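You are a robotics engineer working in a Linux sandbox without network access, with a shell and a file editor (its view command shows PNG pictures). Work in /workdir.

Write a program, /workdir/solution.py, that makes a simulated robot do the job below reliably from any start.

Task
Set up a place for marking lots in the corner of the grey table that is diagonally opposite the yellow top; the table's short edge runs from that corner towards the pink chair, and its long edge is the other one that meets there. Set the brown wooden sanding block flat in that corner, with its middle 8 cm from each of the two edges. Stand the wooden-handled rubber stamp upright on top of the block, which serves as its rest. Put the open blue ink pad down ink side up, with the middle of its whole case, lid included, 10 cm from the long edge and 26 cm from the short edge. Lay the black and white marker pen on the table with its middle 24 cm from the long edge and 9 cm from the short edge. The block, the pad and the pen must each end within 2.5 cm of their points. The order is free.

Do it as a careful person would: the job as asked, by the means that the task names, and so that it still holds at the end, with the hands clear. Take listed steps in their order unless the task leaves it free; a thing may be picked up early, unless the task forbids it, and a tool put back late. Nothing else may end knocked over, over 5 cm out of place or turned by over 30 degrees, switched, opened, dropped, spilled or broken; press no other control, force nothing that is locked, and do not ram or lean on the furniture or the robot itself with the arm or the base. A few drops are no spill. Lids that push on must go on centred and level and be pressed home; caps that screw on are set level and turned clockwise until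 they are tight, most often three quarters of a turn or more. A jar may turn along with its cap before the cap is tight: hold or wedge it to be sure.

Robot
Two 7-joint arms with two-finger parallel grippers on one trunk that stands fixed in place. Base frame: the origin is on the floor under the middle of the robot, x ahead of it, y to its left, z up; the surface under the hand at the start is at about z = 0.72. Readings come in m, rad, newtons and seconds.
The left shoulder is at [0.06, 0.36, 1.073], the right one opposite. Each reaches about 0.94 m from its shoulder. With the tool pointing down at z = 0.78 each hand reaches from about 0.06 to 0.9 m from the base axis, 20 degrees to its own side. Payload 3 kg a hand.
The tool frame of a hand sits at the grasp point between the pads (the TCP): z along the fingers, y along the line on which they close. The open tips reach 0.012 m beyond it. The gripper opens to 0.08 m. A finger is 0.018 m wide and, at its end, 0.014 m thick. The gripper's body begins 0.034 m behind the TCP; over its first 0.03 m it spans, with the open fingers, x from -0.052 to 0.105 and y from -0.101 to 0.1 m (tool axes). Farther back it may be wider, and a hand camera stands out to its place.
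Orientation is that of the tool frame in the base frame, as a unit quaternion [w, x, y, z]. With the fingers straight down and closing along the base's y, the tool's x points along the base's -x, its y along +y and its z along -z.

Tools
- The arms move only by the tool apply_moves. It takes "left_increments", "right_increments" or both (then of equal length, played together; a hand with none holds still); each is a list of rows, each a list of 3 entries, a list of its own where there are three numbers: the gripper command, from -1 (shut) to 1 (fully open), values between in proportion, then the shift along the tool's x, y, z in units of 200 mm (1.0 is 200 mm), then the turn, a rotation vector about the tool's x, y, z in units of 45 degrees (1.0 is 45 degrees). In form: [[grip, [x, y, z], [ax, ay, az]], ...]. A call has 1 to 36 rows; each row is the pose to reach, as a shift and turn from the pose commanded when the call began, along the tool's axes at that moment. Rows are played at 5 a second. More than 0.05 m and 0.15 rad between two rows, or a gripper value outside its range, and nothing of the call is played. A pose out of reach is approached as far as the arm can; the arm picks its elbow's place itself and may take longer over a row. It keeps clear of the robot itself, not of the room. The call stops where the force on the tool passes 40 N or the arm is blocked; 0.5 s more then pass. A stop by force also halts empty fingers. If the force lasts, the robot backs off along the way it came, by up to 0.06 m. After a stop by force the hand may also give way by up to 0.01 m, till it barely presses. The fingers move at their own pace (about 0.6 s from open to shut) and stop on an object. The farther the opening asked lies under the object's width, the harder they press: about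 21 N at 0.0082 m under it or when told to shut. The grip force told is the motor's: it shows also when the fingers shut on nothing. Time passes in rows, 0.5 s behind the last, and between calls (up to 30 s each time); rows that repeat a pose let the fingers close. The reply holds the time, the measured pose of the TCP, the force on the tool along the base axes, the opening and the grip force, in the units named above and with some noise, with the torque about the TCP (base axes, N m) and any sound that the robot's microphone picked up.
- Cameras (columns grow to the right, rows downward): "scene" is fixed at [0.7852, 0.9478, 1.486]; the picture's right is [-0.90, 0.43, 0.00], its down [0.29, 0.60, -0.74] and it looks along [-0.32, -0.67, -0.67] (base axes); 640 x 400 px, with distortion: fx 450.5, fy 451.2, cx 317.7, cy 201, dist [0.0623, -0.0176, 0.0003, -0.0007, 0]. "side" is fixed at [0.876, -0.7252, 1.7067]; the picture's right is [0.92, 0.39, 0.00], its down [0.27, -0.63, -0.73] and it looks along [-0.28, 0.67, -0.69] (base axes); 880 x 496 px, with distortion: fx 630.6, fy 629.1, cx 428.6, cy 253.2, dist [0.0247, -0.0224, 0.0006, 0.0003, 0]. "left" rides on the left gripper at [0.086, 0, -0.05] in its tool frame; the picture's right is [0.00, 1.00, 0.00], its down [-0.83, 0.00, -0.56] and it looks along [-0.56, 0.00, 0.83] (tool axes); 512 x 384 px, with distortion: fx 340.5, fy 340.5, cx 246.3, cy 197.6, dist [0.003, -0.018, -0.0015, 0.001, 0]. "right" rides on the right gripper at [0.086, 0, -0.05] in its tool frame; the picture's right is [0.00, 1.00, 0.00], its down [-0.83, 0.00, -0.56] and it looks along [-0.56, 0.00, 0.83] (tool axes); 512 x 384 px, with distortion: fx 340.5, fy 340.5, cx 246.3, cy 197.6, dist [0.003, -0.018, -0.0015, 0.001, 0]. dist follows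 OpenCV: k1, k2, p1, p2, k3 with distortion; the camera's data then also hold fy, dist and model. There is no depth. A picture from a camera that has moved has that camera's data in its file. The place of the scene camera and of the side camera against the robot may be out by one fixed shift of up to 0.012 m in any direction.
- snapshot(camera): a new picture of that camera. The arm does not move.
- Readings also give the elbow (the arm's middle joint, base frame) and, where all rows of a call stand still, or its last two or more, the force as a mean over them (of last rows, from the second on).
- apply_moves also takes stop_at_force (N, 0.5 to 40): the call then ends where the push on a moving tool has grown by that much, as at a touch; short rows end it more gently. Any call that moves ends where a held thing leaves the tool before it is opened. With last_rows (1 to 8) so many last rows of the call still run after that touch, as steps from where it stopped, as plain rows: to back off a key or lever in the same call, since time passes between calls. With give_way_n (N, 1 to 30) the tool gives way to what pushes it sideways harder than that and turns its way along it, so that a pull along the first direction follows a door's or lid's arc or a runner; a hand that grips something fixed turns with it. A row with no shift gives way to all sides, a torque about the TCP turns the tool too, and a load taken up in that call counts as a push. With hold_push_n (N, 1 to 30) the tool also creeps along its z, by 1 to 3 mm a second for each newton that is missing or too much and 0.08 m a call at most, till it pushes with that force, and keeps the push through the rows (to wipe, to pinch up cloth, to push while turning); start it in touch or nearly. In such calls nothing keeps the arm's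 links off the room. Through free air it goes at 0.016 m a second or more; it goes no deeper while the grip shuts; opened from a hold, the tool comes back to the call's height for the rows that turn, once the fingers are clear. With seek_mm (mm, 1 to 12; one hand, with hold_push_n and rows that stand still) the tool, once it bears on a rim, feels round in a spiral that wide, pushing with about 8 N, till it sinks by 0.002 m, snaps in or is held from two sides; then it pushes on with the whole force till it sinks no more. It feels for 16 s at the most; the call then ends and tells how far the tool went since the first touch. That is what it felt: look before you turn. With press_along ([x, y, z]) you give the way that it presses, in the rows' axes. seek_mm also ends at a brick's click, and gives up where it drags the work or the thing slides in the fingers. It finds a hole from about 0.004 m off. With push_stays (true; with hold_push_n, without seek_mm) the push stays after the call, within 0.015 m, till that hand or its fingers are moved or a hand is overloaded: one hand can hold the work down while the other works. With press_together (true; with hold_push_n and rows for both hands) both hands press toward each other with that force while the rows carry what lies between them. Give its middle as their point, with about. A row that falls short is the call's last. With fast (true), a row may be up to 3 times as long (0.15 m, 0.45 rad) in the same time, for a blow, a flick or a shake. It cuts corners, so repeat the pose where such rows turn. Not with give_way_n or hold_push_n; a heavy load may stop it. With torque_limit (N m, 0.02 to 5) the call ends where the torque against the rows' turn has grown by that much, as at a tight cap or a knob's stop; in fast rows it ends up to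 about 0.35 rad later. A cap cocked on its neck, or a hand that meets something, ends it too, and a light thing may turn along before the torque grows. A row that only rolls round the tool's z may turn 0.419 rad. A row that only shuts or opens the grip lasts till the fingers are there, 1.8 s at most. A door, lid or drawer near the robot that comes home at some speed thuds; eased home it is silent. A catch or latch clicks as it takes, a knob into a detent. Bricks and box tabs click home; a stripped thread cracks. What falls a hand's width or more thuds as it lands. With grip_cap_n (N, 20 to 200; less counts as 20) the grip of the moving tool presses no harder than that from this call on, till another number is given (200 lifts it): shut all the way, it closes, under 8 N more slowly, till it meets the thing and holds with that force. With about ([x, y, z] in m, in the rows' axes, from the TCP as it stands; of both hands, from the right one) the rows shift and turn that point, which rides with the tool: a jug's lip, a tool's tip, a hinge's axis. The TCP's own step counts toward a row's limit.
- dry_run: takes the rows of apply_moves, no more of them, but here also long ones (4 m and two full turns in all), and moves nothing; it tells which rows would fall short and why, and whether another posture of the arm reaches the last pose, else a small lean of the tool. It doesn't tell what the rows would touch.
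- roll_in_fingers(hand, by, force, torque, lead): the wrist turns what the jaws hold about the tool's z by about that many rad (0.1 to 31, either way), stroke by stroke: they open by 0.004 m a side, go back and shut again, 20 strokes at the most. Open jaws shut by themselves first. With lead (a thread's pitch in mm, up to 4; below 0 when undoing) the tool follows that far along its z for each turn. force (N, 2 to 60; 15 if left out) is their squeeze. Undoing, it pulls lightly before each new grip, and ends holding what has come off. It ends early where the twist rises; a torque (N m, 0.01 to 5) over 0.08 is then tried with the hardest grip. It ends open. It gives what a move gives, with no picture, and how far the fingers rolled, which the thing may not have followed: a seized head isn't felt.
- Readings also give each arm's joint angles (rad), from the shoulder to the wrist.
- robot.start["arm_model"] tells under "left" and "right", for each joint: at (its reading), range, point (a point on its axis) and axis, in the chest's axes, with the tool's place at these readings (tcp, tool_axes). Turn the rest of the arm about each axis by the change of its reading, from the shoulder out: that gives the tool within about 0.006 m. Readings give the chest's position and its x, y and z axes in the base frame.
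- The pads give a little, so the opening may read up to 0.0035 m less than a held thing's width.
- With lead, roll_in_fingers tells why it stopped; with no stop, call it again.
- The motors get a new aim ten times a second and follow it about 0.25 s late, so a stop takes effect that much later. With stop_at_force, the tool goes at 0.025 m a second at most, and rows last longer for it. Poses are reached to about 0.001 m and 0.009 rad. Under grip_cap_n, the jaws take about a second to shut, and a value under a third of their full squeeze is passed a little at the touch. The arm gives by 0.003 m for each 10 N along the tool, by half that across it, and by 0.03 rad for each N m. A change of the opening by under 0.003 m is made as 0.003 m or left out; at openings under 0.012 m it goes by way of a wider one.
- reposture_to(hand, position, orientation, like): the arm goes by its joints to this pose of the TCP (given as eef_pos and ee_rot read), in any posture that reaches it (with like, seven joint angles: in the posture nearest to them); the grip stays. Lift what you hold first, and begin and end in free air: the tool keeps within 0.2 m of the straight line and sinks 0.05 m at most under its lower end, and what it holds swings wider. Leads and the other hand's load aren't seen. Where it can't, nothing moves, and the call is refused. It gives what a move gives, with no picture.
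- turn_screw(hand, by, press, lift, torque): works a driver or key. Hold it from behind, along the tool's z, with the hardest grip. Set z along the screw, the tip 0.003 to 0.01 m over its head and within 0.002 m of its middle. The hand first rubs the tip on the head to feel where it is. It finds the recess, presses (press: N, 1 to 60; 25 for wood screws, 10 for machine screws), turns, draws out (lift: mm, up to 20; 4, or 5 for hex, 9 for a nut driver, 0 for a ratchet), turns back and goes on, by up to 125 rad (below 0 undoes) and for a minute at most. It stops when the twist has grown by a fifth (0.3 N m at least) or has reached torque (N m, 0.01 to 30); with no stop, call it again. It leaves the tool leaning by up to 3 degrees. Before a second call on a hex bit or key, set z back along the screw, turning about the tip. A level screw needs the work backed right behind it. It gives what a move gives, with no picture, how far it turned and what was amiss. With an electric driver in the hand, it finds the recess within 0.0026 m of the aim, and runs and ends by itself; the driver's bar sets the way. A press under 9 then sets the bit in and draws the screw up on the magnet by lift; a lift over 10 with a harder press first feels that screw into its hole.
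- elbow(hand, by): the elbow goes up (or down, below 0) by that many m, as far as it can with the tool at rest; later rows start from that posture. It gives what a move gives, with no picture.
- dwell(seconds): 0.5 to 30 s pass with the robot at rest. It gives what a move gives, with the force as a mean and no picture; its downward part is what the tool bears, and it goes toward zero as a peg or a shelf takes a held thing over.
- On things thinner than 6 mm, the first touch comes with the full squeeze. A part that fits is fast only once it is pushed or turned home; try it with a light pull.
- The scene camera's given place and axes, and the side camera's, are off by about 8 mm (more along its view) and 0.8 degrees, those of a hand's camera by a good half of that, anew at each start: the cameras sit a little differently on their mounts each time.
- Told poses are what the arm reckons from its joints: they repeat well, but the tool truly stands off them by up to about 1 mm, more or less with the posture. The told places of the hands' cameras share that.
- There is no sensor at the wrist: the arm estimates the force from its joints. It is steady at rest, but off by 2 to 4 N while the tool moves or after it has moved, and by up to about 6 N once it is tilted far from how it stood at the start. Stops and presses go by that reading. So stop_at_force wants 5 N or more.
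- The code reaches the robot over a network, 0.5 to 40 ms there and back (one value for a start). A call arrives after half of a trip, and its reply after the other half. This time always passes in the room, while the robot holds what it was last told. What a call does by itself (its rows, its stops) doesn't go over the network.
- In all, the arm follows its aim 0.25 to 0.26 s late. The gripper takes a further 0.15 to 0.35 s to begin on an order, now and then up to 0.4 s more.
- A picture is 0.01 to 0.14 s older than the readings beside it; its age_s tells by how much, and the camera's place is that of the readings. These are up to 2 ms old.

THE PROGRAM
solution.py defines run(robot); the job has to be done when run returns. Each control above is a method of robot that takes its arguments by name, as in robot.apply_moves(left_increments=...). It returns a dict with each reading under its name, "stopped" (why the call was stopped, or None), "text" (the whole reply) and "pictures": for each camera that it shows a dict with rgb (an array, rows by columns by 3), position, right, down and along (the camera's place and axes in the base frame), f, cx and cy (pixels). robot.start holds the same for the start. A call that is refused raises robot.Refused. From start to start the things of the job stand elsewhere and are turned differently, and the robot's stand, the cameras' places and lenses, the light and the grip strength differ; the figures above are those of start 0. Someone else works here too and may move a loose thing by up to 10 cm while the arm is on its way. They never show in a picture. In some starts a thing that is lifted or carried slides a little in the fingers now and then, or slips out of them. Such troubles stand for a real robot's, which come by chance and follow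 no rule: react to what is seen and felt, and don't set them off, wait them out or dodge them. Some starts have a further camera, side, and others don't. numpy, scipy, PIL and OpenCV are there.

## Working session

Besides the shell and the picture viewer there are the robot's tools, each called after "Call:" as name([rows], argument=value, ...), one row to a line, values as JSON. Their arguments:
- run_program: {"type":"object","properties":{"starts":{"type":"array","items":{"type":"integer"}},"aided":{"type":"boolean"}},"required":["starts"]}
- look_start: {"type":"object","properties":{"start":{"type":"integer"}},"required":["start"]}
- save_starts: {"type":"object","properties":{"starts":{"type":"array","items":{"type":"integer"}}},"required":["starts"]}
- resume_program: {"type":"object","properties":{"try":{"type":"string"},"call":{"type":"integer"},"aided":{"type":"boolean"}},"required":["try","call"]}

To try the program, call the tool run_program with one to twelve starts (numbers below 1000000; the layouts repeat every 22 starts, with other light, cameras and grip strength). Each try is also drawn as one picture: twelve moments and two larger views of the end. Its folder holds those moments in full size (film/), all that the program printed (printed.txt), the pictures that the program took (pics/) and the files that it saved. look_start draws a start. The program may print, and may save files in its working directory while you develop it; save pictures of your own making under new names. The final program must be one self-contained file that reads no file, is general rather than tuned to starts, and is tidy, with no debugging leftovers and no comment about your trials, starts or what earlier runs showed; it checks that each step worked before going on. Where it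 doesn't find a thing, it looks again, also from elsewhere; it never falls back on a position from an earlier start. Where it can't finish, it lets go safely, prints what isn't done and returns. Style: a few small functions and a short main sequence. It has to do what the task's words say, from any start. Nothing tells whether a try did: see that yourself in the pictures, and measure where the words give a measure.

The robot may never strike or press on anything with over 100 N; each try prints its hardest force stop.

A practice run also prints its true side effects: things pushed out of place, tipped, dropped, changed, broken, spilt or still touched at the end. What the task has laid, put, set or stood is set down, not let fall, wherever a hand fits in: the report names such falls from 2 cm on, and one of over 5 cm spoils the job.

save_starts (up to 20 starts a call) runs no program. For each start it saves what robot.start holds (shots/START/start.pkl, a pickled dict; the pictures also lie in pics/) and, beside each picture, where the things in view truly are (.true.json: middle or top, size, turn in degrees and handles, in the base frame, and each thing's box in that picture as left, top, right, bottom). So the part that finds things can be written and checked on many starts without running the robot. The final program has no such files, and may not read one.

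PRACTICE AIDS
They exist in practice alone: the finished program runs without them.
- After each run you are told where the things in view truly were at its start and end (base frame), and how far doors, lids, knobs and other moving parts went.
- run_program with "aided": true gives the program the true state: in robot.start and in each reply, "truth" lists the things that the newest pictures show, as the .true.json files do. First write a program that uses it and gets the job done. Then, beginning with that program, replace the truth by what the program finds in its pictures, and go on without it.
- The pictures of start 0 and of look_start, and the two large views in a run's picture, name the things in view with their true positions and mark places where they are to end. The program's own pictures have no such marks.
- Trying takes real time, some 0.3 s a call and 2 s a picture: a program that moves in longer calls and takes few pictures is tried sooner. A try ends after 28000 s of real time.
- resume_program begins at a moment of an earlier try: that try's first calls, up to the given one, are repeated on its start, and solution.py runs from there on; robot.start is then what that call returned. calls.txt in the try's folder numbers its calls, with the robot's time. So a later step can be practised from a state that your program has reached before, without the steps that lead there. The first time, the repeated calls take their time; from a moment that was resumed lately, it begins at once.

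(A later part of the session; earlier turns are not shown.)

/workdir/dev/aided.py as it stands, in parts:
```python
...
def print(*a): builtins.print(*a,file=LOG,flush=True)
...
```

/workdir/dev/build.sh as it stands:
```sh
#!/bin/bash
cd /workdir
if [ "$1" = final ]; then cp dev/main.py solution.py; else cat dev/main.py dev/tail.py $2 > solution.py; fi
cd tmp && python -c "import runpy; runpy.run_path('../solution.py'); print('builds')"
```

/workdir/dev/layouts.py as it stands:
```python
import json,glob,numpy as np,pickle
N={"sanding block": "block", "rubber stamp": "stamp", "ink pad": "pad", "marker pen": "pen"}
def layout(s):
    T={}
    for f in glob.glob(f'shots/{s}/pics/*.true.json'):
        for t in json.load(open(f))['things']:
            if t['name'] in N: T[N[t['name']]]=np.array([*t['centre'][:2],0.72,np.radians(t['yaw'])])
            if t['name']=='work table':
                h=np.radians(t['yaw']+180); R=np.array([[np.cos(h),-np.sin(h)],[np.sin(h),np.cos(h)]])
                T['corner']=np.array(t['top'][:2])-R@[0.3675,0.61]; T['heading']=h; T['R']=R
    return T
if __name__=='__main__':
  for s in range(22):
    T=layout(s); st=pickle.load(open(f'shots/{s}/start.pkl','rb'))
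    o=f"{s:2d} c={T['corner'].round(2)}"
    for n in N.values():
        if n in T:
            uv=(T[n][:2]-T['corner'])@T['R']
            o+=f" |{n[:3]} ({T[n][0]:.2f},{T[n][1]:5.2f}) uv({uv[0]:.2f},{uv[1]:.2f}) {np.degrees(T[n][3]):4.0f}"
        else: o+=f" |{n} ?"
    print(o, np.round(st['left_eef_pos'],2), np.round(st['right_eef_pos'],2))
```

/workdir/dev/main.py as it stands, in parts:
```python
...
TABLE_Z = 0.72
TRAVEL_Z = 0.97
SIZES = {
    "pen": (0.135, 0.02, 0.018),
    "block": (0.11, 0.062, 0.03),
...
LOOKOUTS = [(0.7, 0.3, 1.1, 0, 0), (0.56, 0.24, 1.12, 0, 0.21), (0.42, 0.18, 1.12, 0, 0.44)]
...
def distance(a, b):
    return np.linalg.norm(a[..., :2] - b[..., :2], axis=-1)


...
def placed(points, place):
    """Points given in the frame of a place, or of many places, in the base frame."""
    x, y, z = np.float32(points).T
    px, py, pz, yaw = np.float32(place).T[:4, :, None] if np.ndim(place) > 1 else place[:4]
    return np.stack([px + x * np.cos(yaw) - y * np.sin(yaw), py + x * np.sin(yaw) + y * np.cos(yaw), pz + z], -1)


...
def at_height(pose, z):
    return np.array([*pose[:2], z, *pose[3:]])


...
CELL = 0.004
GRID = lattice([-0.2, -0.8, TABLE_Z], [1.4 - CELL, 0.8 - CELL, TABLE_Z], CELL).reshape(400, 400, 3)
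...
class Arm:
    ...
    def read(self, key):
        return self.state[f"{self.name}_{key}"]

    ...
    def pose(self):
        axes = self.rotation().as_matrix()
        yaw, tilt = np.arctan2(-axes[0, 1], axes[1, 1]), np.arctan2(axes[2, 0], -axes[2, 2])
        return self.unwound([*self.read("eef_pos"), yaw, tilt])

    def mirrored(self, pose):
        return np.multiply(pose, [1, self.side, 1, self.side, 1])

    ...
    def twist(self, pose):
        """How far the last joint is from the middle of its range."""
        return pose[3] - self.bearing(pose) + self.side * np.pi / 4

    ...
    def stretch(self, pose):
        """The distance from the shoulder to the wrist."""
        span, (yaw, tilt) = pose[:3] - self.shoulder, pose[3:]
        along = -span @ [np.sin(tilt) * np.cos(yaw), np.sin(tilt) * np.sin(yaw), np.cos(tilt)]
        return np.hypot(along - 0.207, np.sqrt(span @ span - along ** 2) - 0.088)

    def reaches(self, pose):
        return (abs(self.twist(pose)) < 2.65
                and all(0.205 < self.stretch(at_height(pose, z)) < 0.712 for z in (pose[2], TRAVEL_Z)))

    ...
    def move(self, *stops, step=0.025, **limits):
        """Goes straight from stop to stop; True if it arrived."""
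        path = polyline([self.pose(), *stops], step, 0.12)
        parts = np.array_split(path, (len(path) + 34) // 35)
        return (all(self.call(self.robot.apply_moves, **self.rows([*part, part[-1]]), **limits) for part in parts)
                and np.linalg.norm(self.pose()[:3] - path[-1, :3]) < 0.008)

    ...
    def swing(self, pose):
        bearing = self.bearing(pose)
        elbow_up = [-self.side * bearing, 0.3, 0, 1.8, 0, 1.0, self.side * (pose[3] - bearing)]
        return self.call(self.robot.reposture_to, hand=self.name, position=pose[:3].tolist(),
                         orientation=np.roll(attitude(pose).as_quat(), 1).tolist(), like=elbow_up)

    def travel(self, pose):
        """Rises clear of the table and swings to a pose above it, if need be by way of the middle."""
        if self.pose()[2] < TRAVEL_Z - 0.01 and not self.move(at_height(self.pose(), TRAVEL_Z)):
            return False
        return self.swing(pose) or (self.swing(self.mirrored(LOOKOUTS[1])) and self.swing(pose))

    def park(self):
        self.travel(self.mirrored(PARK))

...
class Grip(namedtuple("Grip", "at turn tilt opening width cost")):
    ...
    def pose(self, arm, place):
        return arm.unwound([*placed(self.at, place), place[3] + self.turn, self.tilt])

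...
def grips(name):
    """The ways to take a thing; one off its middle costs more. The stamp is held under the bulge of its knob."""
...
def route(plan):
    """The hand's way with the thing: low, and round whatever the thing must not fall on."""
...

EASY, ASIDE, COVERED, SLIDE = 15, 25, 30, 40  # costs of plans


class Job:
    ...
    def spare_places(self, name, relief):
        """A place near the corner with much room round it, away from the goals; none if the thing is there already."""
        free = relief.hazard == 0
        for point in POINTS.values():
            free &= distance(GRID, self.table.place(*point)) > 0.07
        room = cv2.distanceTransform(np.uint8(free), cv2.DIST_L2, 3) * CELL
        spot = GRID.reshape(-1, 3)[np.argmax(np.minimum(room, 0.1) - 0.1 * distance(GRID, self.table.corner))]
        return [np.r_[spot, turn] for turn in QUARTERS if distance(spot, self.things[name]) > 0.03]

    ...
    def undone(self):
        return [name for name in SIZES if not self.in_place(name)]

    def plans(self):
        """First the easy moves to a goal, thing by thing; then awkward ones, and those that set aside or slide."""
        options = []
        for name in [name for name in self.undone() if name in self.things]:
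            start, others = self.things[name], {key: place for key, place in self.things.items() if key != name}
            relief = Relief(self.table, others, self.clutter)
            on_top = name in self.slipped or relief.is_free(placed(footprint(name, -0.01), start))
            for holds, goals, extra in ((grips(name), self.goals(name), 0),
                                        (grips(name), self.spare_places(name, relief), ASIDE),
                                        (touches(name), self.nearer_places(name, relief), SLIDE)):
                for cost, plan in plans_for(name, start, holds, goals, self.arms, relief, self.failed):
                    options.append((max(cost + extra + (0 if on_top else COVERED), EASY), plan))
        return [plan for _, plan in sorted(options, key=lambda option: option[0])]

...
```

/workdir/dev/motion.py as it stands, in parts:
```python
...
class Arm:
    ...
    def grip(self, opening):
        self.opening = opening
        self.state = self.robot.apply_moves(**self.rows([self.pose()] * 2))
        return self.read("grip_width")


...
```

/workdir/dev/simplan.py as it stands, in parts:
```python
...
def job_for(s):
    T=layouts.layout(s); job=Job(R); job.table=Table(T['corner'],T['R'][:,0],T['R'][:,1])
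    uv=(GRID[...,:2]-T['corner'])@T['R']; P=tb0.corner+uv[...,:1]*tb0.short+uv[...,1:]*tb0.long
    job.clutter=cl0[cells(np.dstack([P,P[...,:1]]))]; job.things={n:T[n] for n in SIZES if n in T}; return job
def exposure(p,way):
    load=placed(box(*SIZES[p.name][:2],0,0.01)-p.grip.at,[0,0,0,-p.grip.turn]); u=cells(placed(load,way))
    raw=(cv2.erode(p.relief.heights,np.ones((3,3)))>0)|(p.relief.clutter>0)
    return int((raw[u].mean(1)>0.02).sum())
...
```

Call:
resume_program(try="runs/024_start107", call=69)

```text
start 107: the program ran to its end; ended at 134 s after 3 calls; force stops 0; side effects: none; picture: runs/026_start107/film.png
truly, at the start (base frame, m): sanding block middle [0.367, 0.425, 0.735], turned -145.0 degrees; work table top [0.578, 0.24, 0.72], turned 180.0 degrees; ink pad middle [0.26, -0.031, 0.728], turned 180.0 degrees; marker pen middle [0.535, -0.189, 0.729], turned 180.0 degrees; rubber stamp middle [0.619, -0.299, 0.759], turned 86.0 degrees; kitchen scale middle [0.595, 0.035, 0.729], turned -90.0 degrees; kitchen scale tare button middle [0.509, -0.02, 0.739], slid to -0.0 (shut 0.0, open 0.002); lot card middle [0.685, -0.285, 0.72], turned -90.0 degrees; metal scoop middle [0.825, 0.115, 0.741], turned -176.0 degrees; lid middle [0.835, 0.005, 0.779], turned 180.0 degrees; sample box middle [0.835, 0.005, 0.75], turned 180.0 degrees; cord lock middle [0.785, -0.27, 0.73], turned -74.0 degrees; cord lock middle [0.784, -0.233, 0.73], turned -112.0 degrees; test drawcord middle [0.82, -0.077, 0.721]; storage box middle [0.693, 0.495, 0.788], turned -174.0 degrees; red cord lock plunger middle [0.801, -0.209, 0.73], slid to -0.0 (shut 0.0, open 0.003)
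truly, at the end (base frame, m): sanding block middle [0.29, -0.286, 0.735], turned 179.0 degrees; work table top [0.578, 0.24, 0.72], turned 180.0 degrees; ink pad middle [0.26, -0.031, 0.728], turned 180.0 degrees; marker pen middle [0.448, -0.274, 0.729], turned 180.0 degrees; rubber stamp middle [0.619, -0.299, 0.759], turned 86.0 degrees; kitchen scale tare button middle [0.509, -0.02, 0.739], slid to -0.0 (shut 0.0, open 0.002); lot card middle [0.685, -0.285, 0.72], turned -90.0 degrees; kitchen scale middle [0.595, 0.035, 0.729], turned -90.0 degrees
truly, parts that move: kitchen scale tare button slides from 0 (shut) to 2 (open) mm: -0 at the start, -0 to -0 on the way, -0 at the end; red cord lock plunger slides from 0 (shut) to 3 (open) mm: -0 at the start, -0 to -0 on the way, -0 at the end
[0.1733, 0.3138, 0.3028], [0.4705, 0.1795, 0.084], [0.4705, 0.1795, 0.084], [0.5504, 0.143, -0.0231]], 'axis': [[0.0, 0.0, -1.0], [0.3189, 0.9478, 0.0], [-0.1218, 0.041, -0.9917], [0.4046, 0.9144, -0.0119], [-0.6319, 0.2889, 0.7192], [0.4151, 0.9098, -0.0007], [0.0016, 0.0001, 1.0]], 'slides': [False, False, False, False, False, False, False], 'tcp': [0.5502, 0.1429, -0.1231], 'tool_axes': [[-1.0, -0.0002, 0.0016], [-0.0002, 1.0, -0.0001], [-0.0016, -0.0001, -1.0]]}
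start [ 0.29  -0.286  0.773 -0.004 -0.004] tw 2.01 [-0.988, -1.679, 1.676, 1.522, 1.672, 1.459, 0.616] [-0.0441, 0.0531, 1.0301] None ['left hand out of reach, approached as far as the arm can: row 2 (row 2: the arm would meet the other arm; short by 0.012 m and 0.0 rad)', "left joints allow a turn about the tool's z of: [4.189, -0.175]"]
elbow [ 0.29  -0.286  0.773 -0.004 -0.004] tw 2.01 [-0.988, -1.679, 1.677, 1.522, 1.672, 1.459, 0.616] [-0.0441, 0.0531, 1.0301] None ['left hand out of reach, approached as far as the arm can: row 1']
clock: 132.8
left_eef_pos: [0.2899, -0.2857, 0.7729]
left_ee_rot: [0.002, 0.002, 1.0, 0.0]
left_wrist_force: [-0.2, 0.0, 0.5]
left_torque: [-0.01, 0.04, -0.16]
left_grip_width: 0.0799
left_gripper_force: 0.0
left_joint angles: [-0.988, -1.679, 1.677, 1.522, 1.672, 1.459, 0.616]
left_elbow: [-0.0441, 0.0531, 1.0301]
left hand out of reach, approached as far as the arm can: row 1
right_eef_pos: [0.5656, -0.6003, 1.0396]
right_ee_rot: [-0.001, 0.002, 1.0, 0.001]
right_wrist_force: [1.1, 0.9, -0.3]
right_torque: [0.08, 0.22, -0.09]
right_grip_width: 0.0
right_gripper_force: 26.9
right_joint angles: [-0.377, 0.068, -0.068, 2.066, 0.005, 1.011, -0.445]
right_elbow: [0.1538, -0.403, 1.3829]
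chest position: [-0.0001, -0.0001, 1.0731]
chest axes: [[1.0, 0.0, 0.0], [0.0, 1.0, 0.0], [0.0, 0.0, 1.0]]
False
rise [ 0.29  -0.286  0.773 -0.004 -0.004] tw 2.01 [-0.988, -1.679, 1.677, 1.522, 1.672, 1.459, 0.616] [-0.0441, 0.0531, 1.0301] None ['left hand out of reach, approached as far as the arm can: row 1 (row 1: the arm would meet the other arm; short by 0.025 m and 0.0 rad)', "left joints allow a turn about the tool's z of: [4.189, -0.175]"]
park [ 0.29  -0.286  0.773 -0.004 -0.004] tw 2.01 [-0.988, -1.679, 1.677, 1.522, 1.672, 1.459, 0.616] [-0.0441, 0.0531, 1.0301] None ['left hand out of reach, approached as far as the arm can: row 1 (row 1: the arm would meet the other arm; short by 0.025 m and 0.0 rad)', "left joints allow a turn about the tool's z of: [4.189, -0.175]"]
```

```bash
cd /workdir && cat dev/main.py > solution.py; cat >> solution.py <<'EOF'


def run(robot):
    job = Job(robot)
    L, R = job.arms
    def show(tag):
        t = L.state["text"]
        print(tag, L.pose().round(2), "tw %.2f" % L.twist(L.pose()), np.round(L.read("joint angles"), 2), np.round(L.read("elbow"), 2), L.state["stopped"], [l[:150] for l in t.splitlines() if "reach" in l])
    print(robot.start["arm_model"]["left"]["range"])
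    R.park(); L.park()
    for y0, y1, end in [(0.61, 0, (0.29, -0.286)), (0.61, -0.8, (0.29, -0.286)), (0.61, -1.57, (0.29, -0.286)), (0.61 - np.pi, -np.pi, (0.29, -0.286)), (0.61, 0, (0.35, -0.1)), (0.61, 1.0, (0.35, -0.1))]:
        print("----", y0, y1, end)
        a, b = np.array([0.367, 0.425, 0.82, y0, 0]), np.array([*end, 0.82, y1, 0])
        if not L.travel(at_height(a, TRAVEL_Z)):
            print("no travel"); continue
        show("top")
        L.move(a); show("down")
        for s in np.linspace(0, 1, 6)[1:]:
            L.move(a + s * (b - a)); show("  %.1f" % s)
        ok = L.move(at_height(b, TRAVEL_Z)); show("rise %s" % ok)
        if not ok:
            ok = L.move(at_height(a + 0.7 * (b - a), L.pose()[2])); show("back %s" % ok)
            ok = L.move(at_height(L.pose(), TRAVEL_Z)); show("rise %s" % ok)
        L.park(); show("park")
EOF
```

```text
(no output)
```

Call:
run_program(starts=[107], aided=true)

```text
start 107: the program ran to its end; ended at 135 s after 63 calls; force stops 0; side effects: none; picture: runs/027_start107/film.png
truly, at the start (base frame, m): sanding block middle [0.367, 0.425, 0.735], turned -145.0 degrees; work table top [0.578, 0.24, 0.72], turned 180.0 degrees; ink pad middle [0.26, -0.031, 0.728], turned 180.0 degrees; marker pen middle [0.535, -0.189, 0.729], turned 180.0 degrees; rubber stamp middle [0.619, -0.299, 0.759], turned 86.0 degrees; kitchen scale middle [0.595, 0.035, 0.729], turned -90.0 degrees; kitchen scale tare button middle [0.509, -0.02, 0.739], slid to -0.0 (shut 0.0, open 0.002); lot card middle [0.685, -0.285, 0.72], turned -90.0 degrees; metal scoop middle [0.825, 0.115, 0.741], turned -176.0 degrees; lid middle [0.835, 0.005, 0.779], turned 180.0 degrees; sample box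 middle [0.835, 0.005, 0.75], turned 180.0 degrees; cord lock middle [0.785, -0.27, 0.73], turned -74.0 degrees; cord lock middle [0.784, -0.233, 0.73], turned -112.0 degrees; test drawcord middle [0.82, -0.077, 0.721]; storage box middle [0.693, 0.495, 0.788], turned -174.0 degrees; red cord lock plunger middle [0.801, -0.209, 0.73], slid to -0.0 (shut 0.0, open 0.003)
truly, at the end (base frame, m): sanding block middle [0.367, 0.425, 0.735], turned -145.0 degrees; work table top [0.578, 0.24, 0.72], turned 180.0 degrees; ink pad middle [0.26, -0.031, 0.728], turned 180.0 degrees; marker pen middle [0.535, -0.189, 0.729], turned 180.0 degrees; rubber stamp middle [0.619, -0.299, 0.759], turned 86.0 degrees; storage box middle [0.693, 0.495, 0.788], turned -174.0 degrees
truly, parts that move: kitchen scale tare button slides from 0 (shut) to 2 (open) mm: -0 at the start, -0 to -0 on the way, -0 at the end; red cord lock plunger slides from 0 (shut) to 3 (open) mm: -0 at the start, -0 to -0 on the way, -0 at the end
15  0.53  0.58 -2.26] [0.07 0.13 1.31] None []
  1.0 [ 0.29 -0.28  0.82 -3.15  0.  ] tw -1.13 [ 1.18  0.74  0.05  1.65 -0.05  0.75 -1.88] [0.16 0.1  1.25] None []
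rise True [ 0.29 -0.29  0.97 -3.15  0.  ] tw -1.13 [ 0.87  0.56  0.44  1.6  -0.26  1.04 -1.76] [0.18 0.16 1.3 ] None []
park [ 0.57  0.6   1.04 -0.    0.  ] tw 0.34 [-0.38  0.07 -0.07  2.07  0.    1.   -0.45] [0.15 0.4  1.38] None []
---- 0.61 0 (0.35, -0.1)
top [ 0.37  0.42  0.97  0.61 -0.  ] tw 1.19 [-0.91 -0.78  0.79  2.89  0.65  0.97 -0.09] [-0.01  0.18  1.34] None []
down [ 0.37  0.43  0.82  0.61 -0.  ] tw 1.19 [-1.47 -0.06  1.35  2.97  0.31  0.19  0.19] [0.14 0.35 1.39] None []
  0.2 [0.36 0.32 0.82 0.49 0.  ] tw 1.41 [-1.13 -0.12  1.43  2.98  0.57  0.22  0.23] [0.12 0.3  1.39] None []
  0.4 [ 0.36  0.21  0.82  0.36 -0.  ] tw 1.60 [-1.3  -0.12  1.89  2.9   0.51  0.23  0.45] [0.12 0.28 1.38] None []
  0.6 [ 0.36  0.11  0.82  0.25 -0.  ] tw 1.73 [-1.33 -0.26  2.18  2.72  0.66  0.34  0.47] [0.1  0.22 1.37] None []
  0.8 [0.35 0.   0.82 0.12 0.  ] tw 1.78 [-1.34 -0.41  2.32  2.48  0.69  0.47  0.51] [0.08 0.17 1.34] None []
  1.0 [ 0.35 -0.1   0.82  0.01  0.  ] tw 1.80 [-1.37 -0.57  2.41  2.2   0.68  0.61  0.55] [0.07 0.13 1.31] None []
rise True [ 0.35 -0.1   0.97 -0.   -0.  ] tw 1.79 [-1.1  -0.23  2.08  2.2   0.27  0.84  0.82] [0.07 0.23 1.37] None []
park [ 0.56  0.6   1.04 -0.   -0.  ] tw 0.34 [-0.47  0.06  0.02  2.07  0.    1.   -0.45] [0.15 0.4  1.38] None []
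---- 0.61 1.0 (0.35, -0.1)
top [0.37 0.42 0.97 0.61 0.  ] tw 1.19 [-0.91 -0.78  0.78  2.89  0.65  0.98 -0.08] [-0.01  0.18  1.34] None []
down [ 0.37  0.43  0.82  0.6  -0.  ] tw 1.18 [-1.5  -0.06  1.4   2.97  0.32  0.19  0.18] [0.14 0.35 1.39] None []
  0.2 [0.36 0.32 0.82 0.69 0.  ] tw 1.61 [-1.14 -0.12  1.45  2.97  0.6   0.22  0.4 ] [0.12 0.3  1.39] None []
  0.4 [ 0.36  0.21  0.82  0.76 -0.  ] tw 2.00 [-1.22 -0.18  1.86  2.88  0.7   0.27  0.73] [0.11 0.26 1.38] None []
  0.6 [0.36 0.11 0.82 0.84 0.  ] tw 2.33 [-1.2  -0.32  2.07  2.7   0.83  0.39  0.95] [0.08 0.2  1.36] None []
  0.8 [ 0.35  0.    0.82  0.92 -0.  ] tw 2.59 [-1.18 -0.5   2.18  2.46  0.85  0.55  1.2 ] [0.05 0.15 1.33] None []
  1.0 [ 0.35 -0.1   0.82  1.    0.  ] tw 2.79 [-1.21 -0.67  2.26  2.18  0.86  0.69  1.43] [0.04 0.12 1.29] None []
rise True [ 0.35 -0.1   0.97  1.   -0.  ] tw 2.79 [-0.88 -0.4   1.84  2.18  0.5   0.92  1.66] [0.03 0.2  1.36] None []
park [ 0.57  0.6   1.04 -0.   -0.  ] tw 0.34 [-0.45  0.07  0.    2.07  0.    1.01 -0.45] [0.15 0.4  1.38] None []
```

```bash
cd /workdir && cat runs/027_start107/printed.txt | head -48
```

```text
[[-2.86234, 2.86234], [-1.72788, 1.72788], [-2.86234, 2.86234], [0.10472, 3.03687], [-2.86234, 2.86234], [-0.57596, 3.12414], [-3.64774, 2.07694]]
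---- 0.61 0 (0.29, -0.286)
top [ 0.37  0.43  0.97  0.61 -0.  ] tw 1.19 [-0.91 -0.78  0.79  2.89  0.65  0.97 -0.08] [-0.01  0.18  1.34] None []
down [0.37 0.42 0.82 0.61 0.  ] tw 1.19 [-1.46 -0.07  1.36  2.97  0.34  0.2   0.18] [0.14 0.35 1.39] None []
  0.2 [ 0.35  0.28  0.82  0.49 -0.01] tw 1.53 [-1.   -0.14  1.47  2.98  0.7   0.22  0.27] [0.11 0.28 1.39] None []
  0.4 [0.34 0.14 0.82 0.37 0.01] tw 1.82 [-1.16 -0.22  2.    2.82  0.71  0.31  0.53] [0.09 0.24 1.37] None []
  0.6 [ 0.32 -0.    0.82  0.25 -0.  ] tw 1.98 [-1.16 -0.42  2.23  2.52  0.77  0.48  0.65] [0.05 0.17 1.34] None []
  0.8 [ 0.31 -0.14  0.82  0.12 -0.  ] tw 2.02 [-1.22 -0.64  2.36  2.14  0.76  0.66  0.74] [0.03 0.12 1.29] None []
  1.0 [ 0.29 -0.25  0.82  0.03 -0.  ] tw 2.02 [-1.61 -0.7   2.79  1.78  0.34  0.73  1.03] [0.1  0.1  1.26] None ['left hand out of reach, approached as far as the arm can: row 5 (row 5: the arm would meet the other arm; short by 0.011 m and 0.017 rad)']
rise False [ 0.29 -0.25  0.82  0.03 -0.  ] tw 2.02 [-1.61 -0.7   2.79  1.78  0.34  0.72  1.02] [0.1  0.1  1.26] None ['left hand out of reach, approached as far as the arm can: row 1 (row 1: the arm would meet the other arm; short by 0.022 m and 0.0 rad)']
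back True [ 0.31 -0.07  0.82  0.18  0.01] tw 2.01 [-1.31 -0.46  2.42  2.35  0.65  0.52  0.76] [0.06 0.16 1.33] None []
rise True [ 0.31 -0.07  0.97  0.18  0.01] tw 2.01 [-0.94 -0.01  1.99  2.35  0.02  0.8   1.21] [0.1  0.29 1.39] None []
park [ 0.57  0.6   1.04  0.   -0.  ] tw 0.34 [-0.61  0.06  0.16  2.07 -0.01  1.   -0.44] [0.15 0.41 1.38] None []
---- 0.61 -0.8 (0.29, -0.286)
top [0.37 0.42 0.97 0.61 0.  ] tw 1.19 [-0.91 -0.78  0.78  2.89  0.65  0.98 -0.08] [-0.01  0.18  1.34] None []
down [ 0.37  0.43  0.82  0.61 -0.  ] tw 1.18 [-1.49 -0.05  1.37  2.97  0.29  0.18  0.2 ] [0.14 0.35 1.39] None []
  0.2 [0.35 0.28 0.82 0.33 0.01] tw 1.38 [-0.98 -0.13  1.43  2.98  0.63  0.23  0.16] [0.11 0.29 1.39] None []
  0.4 [ 0.34  0.14  0.82  0.05 -0.01] tw 1.50 [-1.2  -0.19  2.04  2.83  0.62  0.28  0.29] [0.1  0.24 1.38] None []
  0.6 [ 0.32 -0.    0.82 -0.24 -0.  ] tw 1.50 [-1.26 -0.36  2.32  2.54  0.68  0.43  0.23] [0.07 0.18 1.35] None []
  0.8 [ 0.31 -0.14  0.82 -0.52  0.  ] tw 1.39 [-1.32 -0.59  2.46  2.14  0.65  0.63  0.16] [0.05 0.13 1.3 ] None []
  1.0 [ 0.29 -0.25  0.82 -0.73  0.  ] tw 1.26 [-1.6  -0.7   2.78  1.78  0.34  0.72  0.27] [0.1  0.1  1.26] None ['left hand out of reach, approached as far as the arm can: row 5 (row 5: the arm would meet the other arm; short by 0.012 m and 0.017 rad)']
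rise False [ 0.29 -0.25  0.82 -0.73  0.  ] tw 1.27 [-1.6  -0.7   2.78  1.78  0.34  0.72  0.27] [0.1  0.1  1.27] None ['left hand out of reach, approached as far as the arm can: row 1 (row 1: the arm would meet the other arm; short by 0.022 m and 0.017 rad)']
back True [ 0.31 -0.07  0.82 -0.38 -0.  ] tw 1.44 [-1.32 -0.47  2.43  2.35  0.64  0.52  0.21] [0.06 0.16 1.33] None []
rise True [ 0.31 -0.07  0.97 -0.38  0.  ] tw 1.44 [-0.97 -0.01  2.01  2.35  0.01  0.79  0.65] [0.1  0.29 1.39] None []
park [ 0.56  0.6   1.04 -0.   -0.  ] tw 0.34 [-0.57  0.06  0.13  2.07 -0.01  1.   -0.44] [0.15 0.41 1.38] None []
---- 0.61 -1.57 (0.29, -0.286)
top [0.37 0.42 0.97 0.61 0.  ] tw 1.19 [-0.91 -0.78  0.79  2.89  0.65  0.98 -0.08] [-0.01  0.18  1.34] None []
down [0.37 0.42 0.82 0.61 0.  ] tw 1.19 [-1.47 -0.06  1.36  2.97  0.33  0.19  0.18] [0.14 0.35 1.39] None []
  0.2 [ 0.35  0.28  0.82  0.18 -0.  ] tw 1.22 [-0.96 -0.13  1.41  2.99  0.63  0.21  0.01] [0.11 0.29 1.39] None []
  0.4 [ 0.34  0.14  0.82 -0.26  0.  ] tw 1.19 [-1.29 -0.15  2.09  2.84  0.52  0.26  0.04] [0.1  0.26 1.38] None []
  0.6 [ 0.32 -0.    0.82 -0.7  -0.  ] tw 1.03 [-1.33 -0.34  2.37  2.54  0.61  0.42 -0.19] [0.08 0.19 1.35] None []
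  0.8 [ 0.3  -0.14  0.82 -1.13  0.  ] tw 0.77 [-1.37 -0.57  2.52  2.14  0.58  0.61 -0.41] [0.06 0.13 1.3 ] None []
  1.0 [ 0.3  -0.23  0.82 -1.39 -0.  ] tw 0.59 [-1.37 -0.73  2.52  1.86  0.61  0.74 -0.58] [0.05 0.09 1.26] None ['left hand out of reach, approached as far as the arm can: row 4 (row 4: the arm would meet the other arm; short by 0.012 m and 0.035 rad)']
rise False [ 0.29 -0.24  0.86 -1.43 -0.  ] tw 0.55 [-1.66 -0.6   2.83  1.84  0.26  0.74 -0.4 ] [0.11 0.12 1.29] None ['left hand out of reach, approached as far as the arm can: row 2 (row 2: the arm would meet the other arm; short by 0.009 m and 0.017 rad)']
back True [ 0.31 -0.07  0.86 -0.91 -0.  ] tw 0.91 [-1.29 -0.35  2.37  2.38  0.47  0.56 -0.21] [0.07 0.19 1.35] None []
rise True [ 0.31 -0.07  0.97 -0.92  0.  ] tw 0.91 [-1.04 -0.    2.09  2.35  0.01  0.79  0.12] [0.1  0.29 1.39] None []
park [ 0.56  0.6   1.04  0.   -0.  ] tw 0.34 [-0.45  0.06  0.01  2.07  0.    1.   -0.45] [0.15 0.4  1.38] None []
---- -2.5315926535897932 -3.141592653589793 (0.29, -0.286)
top [ 0.37  0.42  0.97 -2.53  0.  ] tw -1.95 [ 0.55 -0.83 -0.85  2.88 -0.71  1.01 -2.21] [-0.07  0.52  1.33] None []
down [ 0.37  0.43  0.82 -2.53 -0.  ] tw -1.95 [ 1.16 -0.11 -1.52  2.96 -0.51  0.22 -2.39] [0.12 0.42 1.39] None []
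  0.2 [ 0.35  0.28  0.82 -2.66 -0.  ] tw -1.61 [ 1.34 -0.08 -1.2   3.   -0.41  0.18 -2.12] [0.14 0.37 1.39] None []
  0.4 [ 0.34  0.14  0.82 -2.78  0.  ] tw -1.32 [ 1.7   0.11 -0.93  2.85  0.39  0.24 -2.38] [0.11 0.27 1.38] None []
  0.6 [ 0.32 -0.    0.82 -2.89  0.  ] tw -1.16 [ 1.71  0.31 -0.67  2.55  0.51  0.4  -2.32] [0.09 0.2  1.35] None []
  0.8 [ 0.3  -0.14  0.82 -3.02  0.  ] tw -1.12 [ 1.71  0.54 -0.57  2.15  0.53  0.58 -2.26] [0.07 0.13 1.31] None []
  1.0 [ 0.29 -0.28  0.82 -3.15  0.  ] tw -1.13 [ 1.18  0.74  0.05  1.65 -0.05  0.75 -1.88] [0.16 0.1  1.25] None []
rise True [ 0.29 -0.29  0.97 -3.15  0.  ] tw -1.13 [ 0.87  0.56  0.44  1.6  -0.26  1.04 -1.76] [0.18 0.16 1.3 ] None []
park [ 0.57  0.6   1.04 -0.    0.  ] tw 0.34 [-0.38  0.07 -0.07  2.07  0.    1.   -0.45] [0.15 0.4  1.38] None []
---- 0.61 0 (0.35, -0.1)
```

```bash
cd /workdir && python - <<'EOF'
p='dev/main.py'
s=open(p).read()
def rep(a,b):
    global s
    assert s.count(a)==1,(a,s.count(a))
    s=s.replace(a,b)
rep('''        return (abs(self.twist(pose)) < 2.65
                and all(''','''        return (abs(self.twist(pose)) < 2.65 and -self.side * pose[1] < ACROSS
                and all(''')
rep('''TRAVEL_Z = 0.97
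''','''TRAVEL_Z = 0.97
ACROSS = 0.2  # how far past the robot's middle a hand may work before its elbow meets the other arm
''')
rep('''    def travel(self, pose):
        """Rises clear of the table and swings to a pose above it, if need be by way of the middle."""
        if self.pose()[2] < TRAVEL_Z - 0.01 and not self.move(at_height(self.pose(), TRAVEL_Z)):
            return False
        return self.swing(pose) or (self.swing(self.mirrored(LOOKOUTS[1])) and self.swing(pose))
''','''    def rise(self):
        """Goes straight up, clear of the table; where it can't, on a slant toward its own side."""
        above, aside = at_height(self.pose(), TRAVEL_Z), self.mirrored([0, 0.15, 0, 0, 0])
        return self.pose()[2] > TRAVEL_Z - 0.01 or self.move(above) or self.move(above + aside)

    def travel(self, pose):
        """Rises and swings to a pose above the table, if need be by way of the middle."""
        return self.rise() and (self.swing(pose) or (self.swing(self.mirrored(LOOKOUTS[1])) and self.swing(pose)))
''')
rep('''        """A place near the corner with much room round it, away from the goals; none if the thing is there already."""
        free = relief.hazard == 0
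''','''        """A roomy place that both hands reach, away from the goals; none if the thing is there already."""
        free = relief.hazard == 0
''')
rep('''        room = cv2.distanceTransform(np.uint8(free), cv2.DIST_L2, 3) * CELL
        spot = GRID.reshape(-1, 3)[np.argmax(np.minimum(room, 0.1) - 0.1 * distance(GRID, self.table.corner))]
''','''        room = cv2.distanceTransform(np.uint8(free), cv2.DIST_L2, 3) * CELL * (np.abs(GRID[..., 1]) < ACROSS - 0.04)
        spot = GRID.reshape(-1, 3)[np.argmax(np.minimum(room, 0.1) - 0.1 * distance(GRID, self.table.corner))]
''')
open(p,'w').write(s)
EOF
awk 'length>120{print FILENAME": "FNR": "length}' dev/main.py; cat dev/simplan2.py
```

```text
from simplan import *
for s in range(22):
    job=job_for(s); out=[]; t0=time.time()
    if len(job.things)<4: print(s,'missing'); continue
    for _ in range(8):
        if not job.undone(): break
        P=job.plans()
        if not P: out.append('STUCK'); break
        p=P[0]; way=route(p); e=exposure(p,way)*(p.name!='stamp')
        yaw=p.put[3]-p.grip.turn; job.things[p.name]=np.r_[p.put[:3]-placed(p.grip.at,[0,0,0,yaw]),yaw]
        out.append('%s(%s t%d x%.0f)%s:%d'%(p.name,p.arm.name[0],np.degrees(p.grip.tilt),1000*p.grip.at[0],'' if job.in_place(p.name) else ' ASIDE',e))
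    print(s,' '.join(out),'%.1fs'%(time.time()-t0),flush=True)
```

```bash
cd /workdir && cat dev/simplan.py | head -60; cd dev && python simplan2.py
```

```text
from evalm import *
import layouts,shots,os,itertools,sys
# clutter in table coordinates from one clean survey
L=load('runs/010_start2/log.pkl')[:6]; V=views_of(L); tb0=find_table(V); th0=find_things([V[:3],V[3:]],tb0); cl0=find_clutter(V,tb0,th0)
class R: start=None
def job_for(s):
    T=layouts.layout(s); job=Job(R); job.table=Table(T['corner'],T['R'][:,0],T['R'][:,1])
    uv=(GRID[...,:2]-T['corner'])@T['R']; P=tb0.corner+uv[...,:1]*tb0.short+uv[...,1:]*tb0.long
    job.clutter=cl0[cells(np.dstack([P,P[...,:1]]))]; job.things={n:T[n] for n in SIZES if n in T}; return job
def exposure(p,way):
    load=placed(box(*SIZES[p.name][:2],0,0.01)-p.grip.at,[0,0,0,-p.grip.turn]); u=cells(placed(load,way))
    raw=(cv2.erode(p.relief.heights,np.ones((3,3)))>0)|(p.relief.clutter>0)
    return int((raw[u].mean(1)>0.02).sum())
def simulate(s,order,greedy):
    job=job_for(s); out=[]; tot=0; 
    if len(job.things)<4: return None
    for _ in range(4):
        c=[]
        for k,name in enumerate(order):
            if job.in_place(name): continue
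            relief=Relief(job.table,{o:p for o,p in job.things.items() if o!=name},job.clutter)
            o=plans_for(name,job.things[name],job.goals(name),job.arms,relief,[])[:1]
            for cost,p in o:
                way,risk=route(name,p.grip,p.pick,p.put,relief); c.append((greedy*(risk>1.5)*1000+k+100*(cost>15),cost,risk,p,way))
            if c and not greedy and c[-1][0]<50: break
        if not c: out.append('stuck'); break
        _,cost,risk,p,way=min(c,key=lambda x:x[0]); e=exposure(p,way)*(p.name!='stamp'); tot+=e
        yaw=p.put[3]-p.grip.turn; job.things[p.name]=np.r_[p.put[:3]-placed(p.grip.at,[0,0,0,yaw]),yaw]
        out.append('%s:%d'%(p.name,e))
    return tot,out
if __name__=='__main__':
    main.YAWS=int(sys.argv[1])
    for order,g in ((('block','pad','pen'),0),(('block','pen','pad'),0),(('pen','block','pad'),0),(('pen','pad','block'),0),(('block','pen','pad'),1),(('pen','block','pad'),1)):
        t0=time.time(); r=[simulate(s,order+('stamp',),g) for s in range(22)]
        print(main.YAWS,order,g,sum(x[0] for x in r if x),[x[0] if x else None for x in r],sum('stuck' in x[1] for x in r if x),'%.0fs'%(time.time()-t0),flush=True)Traceback (most recent call last):
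  File "/workdir/dev/simplan2.py", line 1, in <module>
    from simplan import *
  File "/workdir/dev/simplan.py", line 4, in <module>
    L=load('runs/010_start2/log.pkl')[:6]; V=views_of(L); tb0=find_table(V); th0=find_things([V[:3],V[3:]],tb0); cl0=find_clutter(V,tb0,th0)
      ~~~~^^^^^^^^^^^^^^^^^^^^^^^^^^^
  File "/workdir/dev/data.py", line 4, in load
    def load(f): return pickle.load(open(f,'rb'))
                                    ~~~~^^^^^^^^
FileNotFoundError: [Errno 2] No such file or directory: 'runs/010_start2/log.pkl'
```

```bash
cd /workdir && python dev/simplan2.py
```

```text
0 pen(r t0 x5):0 block(l t0 x0):0 pad(l t0 x0):0 stamp(r t0 x0):0 2.0s
1 pen(r t0 x5):0 block(l t0 x0):8 pad(l t0 x0):0 stamp(r t0 x-0):0 2.1s
2 pen(r t0 x5):0 block(l t-12 x0):7 pad(l t0 x0):0 stamp(r t0 x0):0 2.2s
3 pen(r t0 x-25):0 block(l t0 x0):0 pad(l t0 x0):0 stamp(r t0 x0):0 2.3s
4 pen(r t0 x5):0 block(l t0 x0):0 pad(l t0 x0):0 stamp(r t0 x0):0 2.3s
5 pen(r t0 x5):0 block(l t29 x30):0 pad(l t0 x0):0 stamp(r t0 x0):0 2.0s
6 pen(r t0 x5):0 block(l t0 x0):0 pad(l t0 x0):0 stamp(r t0 x-0):0 2.3s
7 pen(r t0 x5):0 block(l t0 x0):0 pad(l t-20 x45):1 stamp(r t0 x-0):0 1.9s
8 pen(r t0 x5):0 block(l t-12 x30):0 pad(l t0 x0):0 stamp(r t0 x0):0 1.8s
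9 block(l t0 x0):8 pad(l t0 x0):0 stamp(r t0 x0):0 pen(r t0 x5):0 1.7s
10 pen(r t0 x5):0 block(l t-20 x30):0 pad(l t0 x0):0 stamp(r t0 x0):0 1.8s
11 pen(r t0 x5):0 block(l t-20 x0):6 pad(l t0 x0):0 stamp(r t0 x0):0 2.0s
12 block(l t-20 x15):0 pad(l t0 x0):0 stamp(r t0 x0):0 pen(r t0 x5):0 2.1s
13 block(l t-20 x0):9 pad(l t0 x0):0 stamp(r t0 x0):0 pen(r t0 x5):0 2.2s
14 pen(r t0 x5):0 block(l t-20 x15):10 pad(l t0 x0):0 stamp(r t0 x0):0 2.3s
15 pen(r t0 x5):0 block(l t0 x0):0 pad(l t0 x0):0 stamp(l t0 x0):0 2.1s
16 pen(r t0 x5):0 block(l t-20 x30):0 pad(l t0 x0):0 stamp(r t0 x-0):0 2.2s
17 block(l t-12 x0):2 pad(l t0 x0):0 stamp(r t0 x0):0 pen(r t0 x5):0 1.8s
18 pen(r t0 x5):0 block(l t-12 x0):0 pad(l t0 x0):0 stamp(r t0 x0):0 2.0s
19 pen(r t0 x5):0 pad(l t0 x0):0 stamp(r t0 x-0) ASIDE:0 block(l t0 x0) ASIDE:0 block(r t0 x-30):0 stamp(r t14 x-4):0 2.7s
20 pen(l t0 x5):0 block(l t-20 x30):0 pad(l t-12 x0):0 stamp(r t0 x0):0 1.8s
21 pen(r t0 x5):0 block(l t-12 x0):8 pad(l t0 x0):0 stamp(r t0 x0):0 2.0s
```

```bash
cd /workdir && python - <<'EOF'
p='dev/main.py'
s=open(p).read()
def rep(a,b):
    global s
    assert s.count(a)==1,(a,s.count(a))
    s=s.replace(a,b)
rep('''                                        (grips(name), self.spare_places(name, relief), ASIDE),
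''','''                                        (grips(name), self.spare_places(name, relief), ASIDE[name]),
''')
rep('''EASY, ASIDE, COVERED, SLIDE = 15, 25, 30, 40  # costs of plans
''','''EASY, COVERED, SLIDE = 15, 30, 40  # costs of plans
ASIDE = {"pen": 25, "block": 25, "pad": 25, "stamp": 32}
''')
open(p,'w').write(s)
EOF
cat > dev/sim19.py <<'EOF'
from simplan import *
job=job_for(19)
for _ in range(8):
    if not job.undone(): break
    P=job.plans()
    if not P: print('STUCK'); break
    p=P[0]; way=route(p)
    yaw=p.put[3]-p.grip.turn; job.things[p.name]=np.r_[p.put[:3]-placed(p.grip.at,[0,0,0,yaw]),yaw]
    print(p.name,p.arm.name,np.round(p.grip.at,3),p.pick.round(2),p.put.round(2),'stretch',[round(p.arm.stretch(at_height(q,z)),3) for q in (p.pick,p.put) for z in (q[2],TRAVEL_Z)],'tw',round(p.arm.twist(p.pick),2),round(p.arm.twist(p.put),2),exposure(p,way))
EOF
python dev/sim19.py
```

```text
pen right [0.005 0.    0.014] [ 0.53 -0.19  0.73 -0.    0.  ] [ 0.45 -0.28  0.73  0.    0.  ] stretch [np.float64(0.433), np.float64(0.425), np.float64(0.333), np.float64(0.323)] tw -1.13 -0.99 0
pad left [ 0.    -0.035  0.017] [ 0.26  0.    0.74 -0.    0.  ] [ 0.31 -0.07  0.74  0.    0.  ] stretch [np.float64(0.345), np.float64(0.337), np.float64(0.434), np.float64(0.427)] tw 1.84 1.83 0
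block left [0.    0.    0.017] [0.37 0.42 0.74 0.61 0.  ] [0.32 0.08 0.74 0.   0.  ] stretch [np.float64(0.26), np.float64(0.249), np.float64(0.319), np.float64(0.309)] tw 1.19 1.62 0
block right [0.    0.    0.019] [0.32 0.08 0.74 0.   0.26] [ 0.29 -0.29  0.74  0.    0.26] stretch [np.float64(0.467), np.float64(0.464), np.float64(0.236), np.float64(0.239)] tw -1.83 -1.08 1
stamp right [0.004 0.007 0.048] [ 0.61 -0.29  0.77 -0.59  0.52] [ 0.29 -0.3   0.8   1.05  0.52] stretch [np.float64(0.565), np.float64(0.569), np.float64(0.245), np.float64(0.263)] tw -1.5 -0.01 2
```

```bash
cd /workdir && dev/build.sh
```

```text
builds
```

Call:
resume_program(try="runs/024_start107", call=69, aided=true)

```text
start 107: the program crashed; ended at 168 s after 49 calls; force stops 0; side effects: none; picture: runs/028_start107/film.png
truly, at the start (base frame, m): sanding block middle [0.367, 0.425, 0.735], turned -145.0 degrees; work table top [0.578, 0.24, 0.72], turned 180.0 degrees; ink pad middle [0.26, -0.031, 0.728], turned 180.0 degrees; marker pen middle [0.535, -0.189, 0.729], turned 180.0 degrees; rubber stamp middle [0.619, -0.299, 0.759], turned 86.0 degrees; kitchen scale middle [0.595, 0.035, 0.729], turned -90.0 degrees; kitchen scale tare button middle [0.509, -0.02, 0.739], slid to -0.0 (shut 0.0, open 0.002); lot card middle [0.685, -0.285, 0.72], turned -90.0 degrees; metal scoop middle [0.825, 0.115, 0.741], turned -176.0 degrees; lid middle [0.835, 0.005, 0.779], turned 180.0 degrees; sample box middle [0.835, 0.005, 0.75], turned 180.0 degrees; cord lock middle [0.785, -0.27, 0.73], turned -74.0 degrees; cord lock middle [0.784, -0.233, 0.73], turned -112.0 degrees; test drawcord middle [0.82, -0.077, 0.721]; storage box middle [0.693, 0.495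, 0.788], turned -174.0 degrees; red cord lock plunger middle [0.801, -0.209, 0.73], slid to -0.0 (shut 0.0, open 0.003)
truly, at the end (base frame, m): sanding block middle [0.29, -0.286, 0.735], turned 179.0 degrees; work table top [0.578, 0.24, 0.72], turned 180.0 degrees; ink pad middle [0.26, -0.031, 0.728], turned 180.0 degrees; marker pen middle [0.448, -0.274, 0.729], turned 180.0 degrees; rubber stamp middle [0.619, -0.299, 0.759], turned 86.0 degrees; kitchen scale tare button middle [0.509, -0.02, 0.739], slid to -0.0 (shut 0.0, open 0.002); lot card middle [0.685, -0.285, 0.72], turned -90.0 degrees; kitchen scale middle [0.595, 0.035, 0.729], turned -90.0 degrees; cord lock middle [0.784, -0.233, 0.73], turned -112.0 degrees
truly, parts that move: kitchen scale tare button slides from 0 (shut) to 2 (open) mm: -0 at the start, -0 to -0 on the way, -0 at the end; red cord lock plunger slides from 0 (shut) to 3 (open) mm: -0 at the start, -0 to -0 on the way, -0 at the end; white cord lock plunger slides from 0 (shut) to 3 (open) mm: -0 at the start, -0 to -0 on the way, -0 at the end; green cord lock plunger slides from 0 (shut) to 3 (open) mm: -0 at the start, -0 to -0 on the way, -0 at the end
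Traceback (most recent call last):
  File "solution.py", line 774, in run
    try: _run(robot)
         ~~~~^^^^^^^
  File "solution.py", line 698, in run
    job.survey()
    ~~~~~~~~~~^^
  File "solution.py", line 766, in survey
    log("  table", np.round(self.table.corner, 3), [round(float(1000 * distance(self.table.place(*p)[:2], placed([*p, 0], _T["table"])[:2])), 1) for p in POINTS.values()] if "table" in _T else "", [a.calibration[1].round(3).tolist() for a in self.arms])
                                                                                                                                                                                                      ~~~~~~~~~~~~~^^^
TypeError: 'NoneType' object is not subscriptable
```

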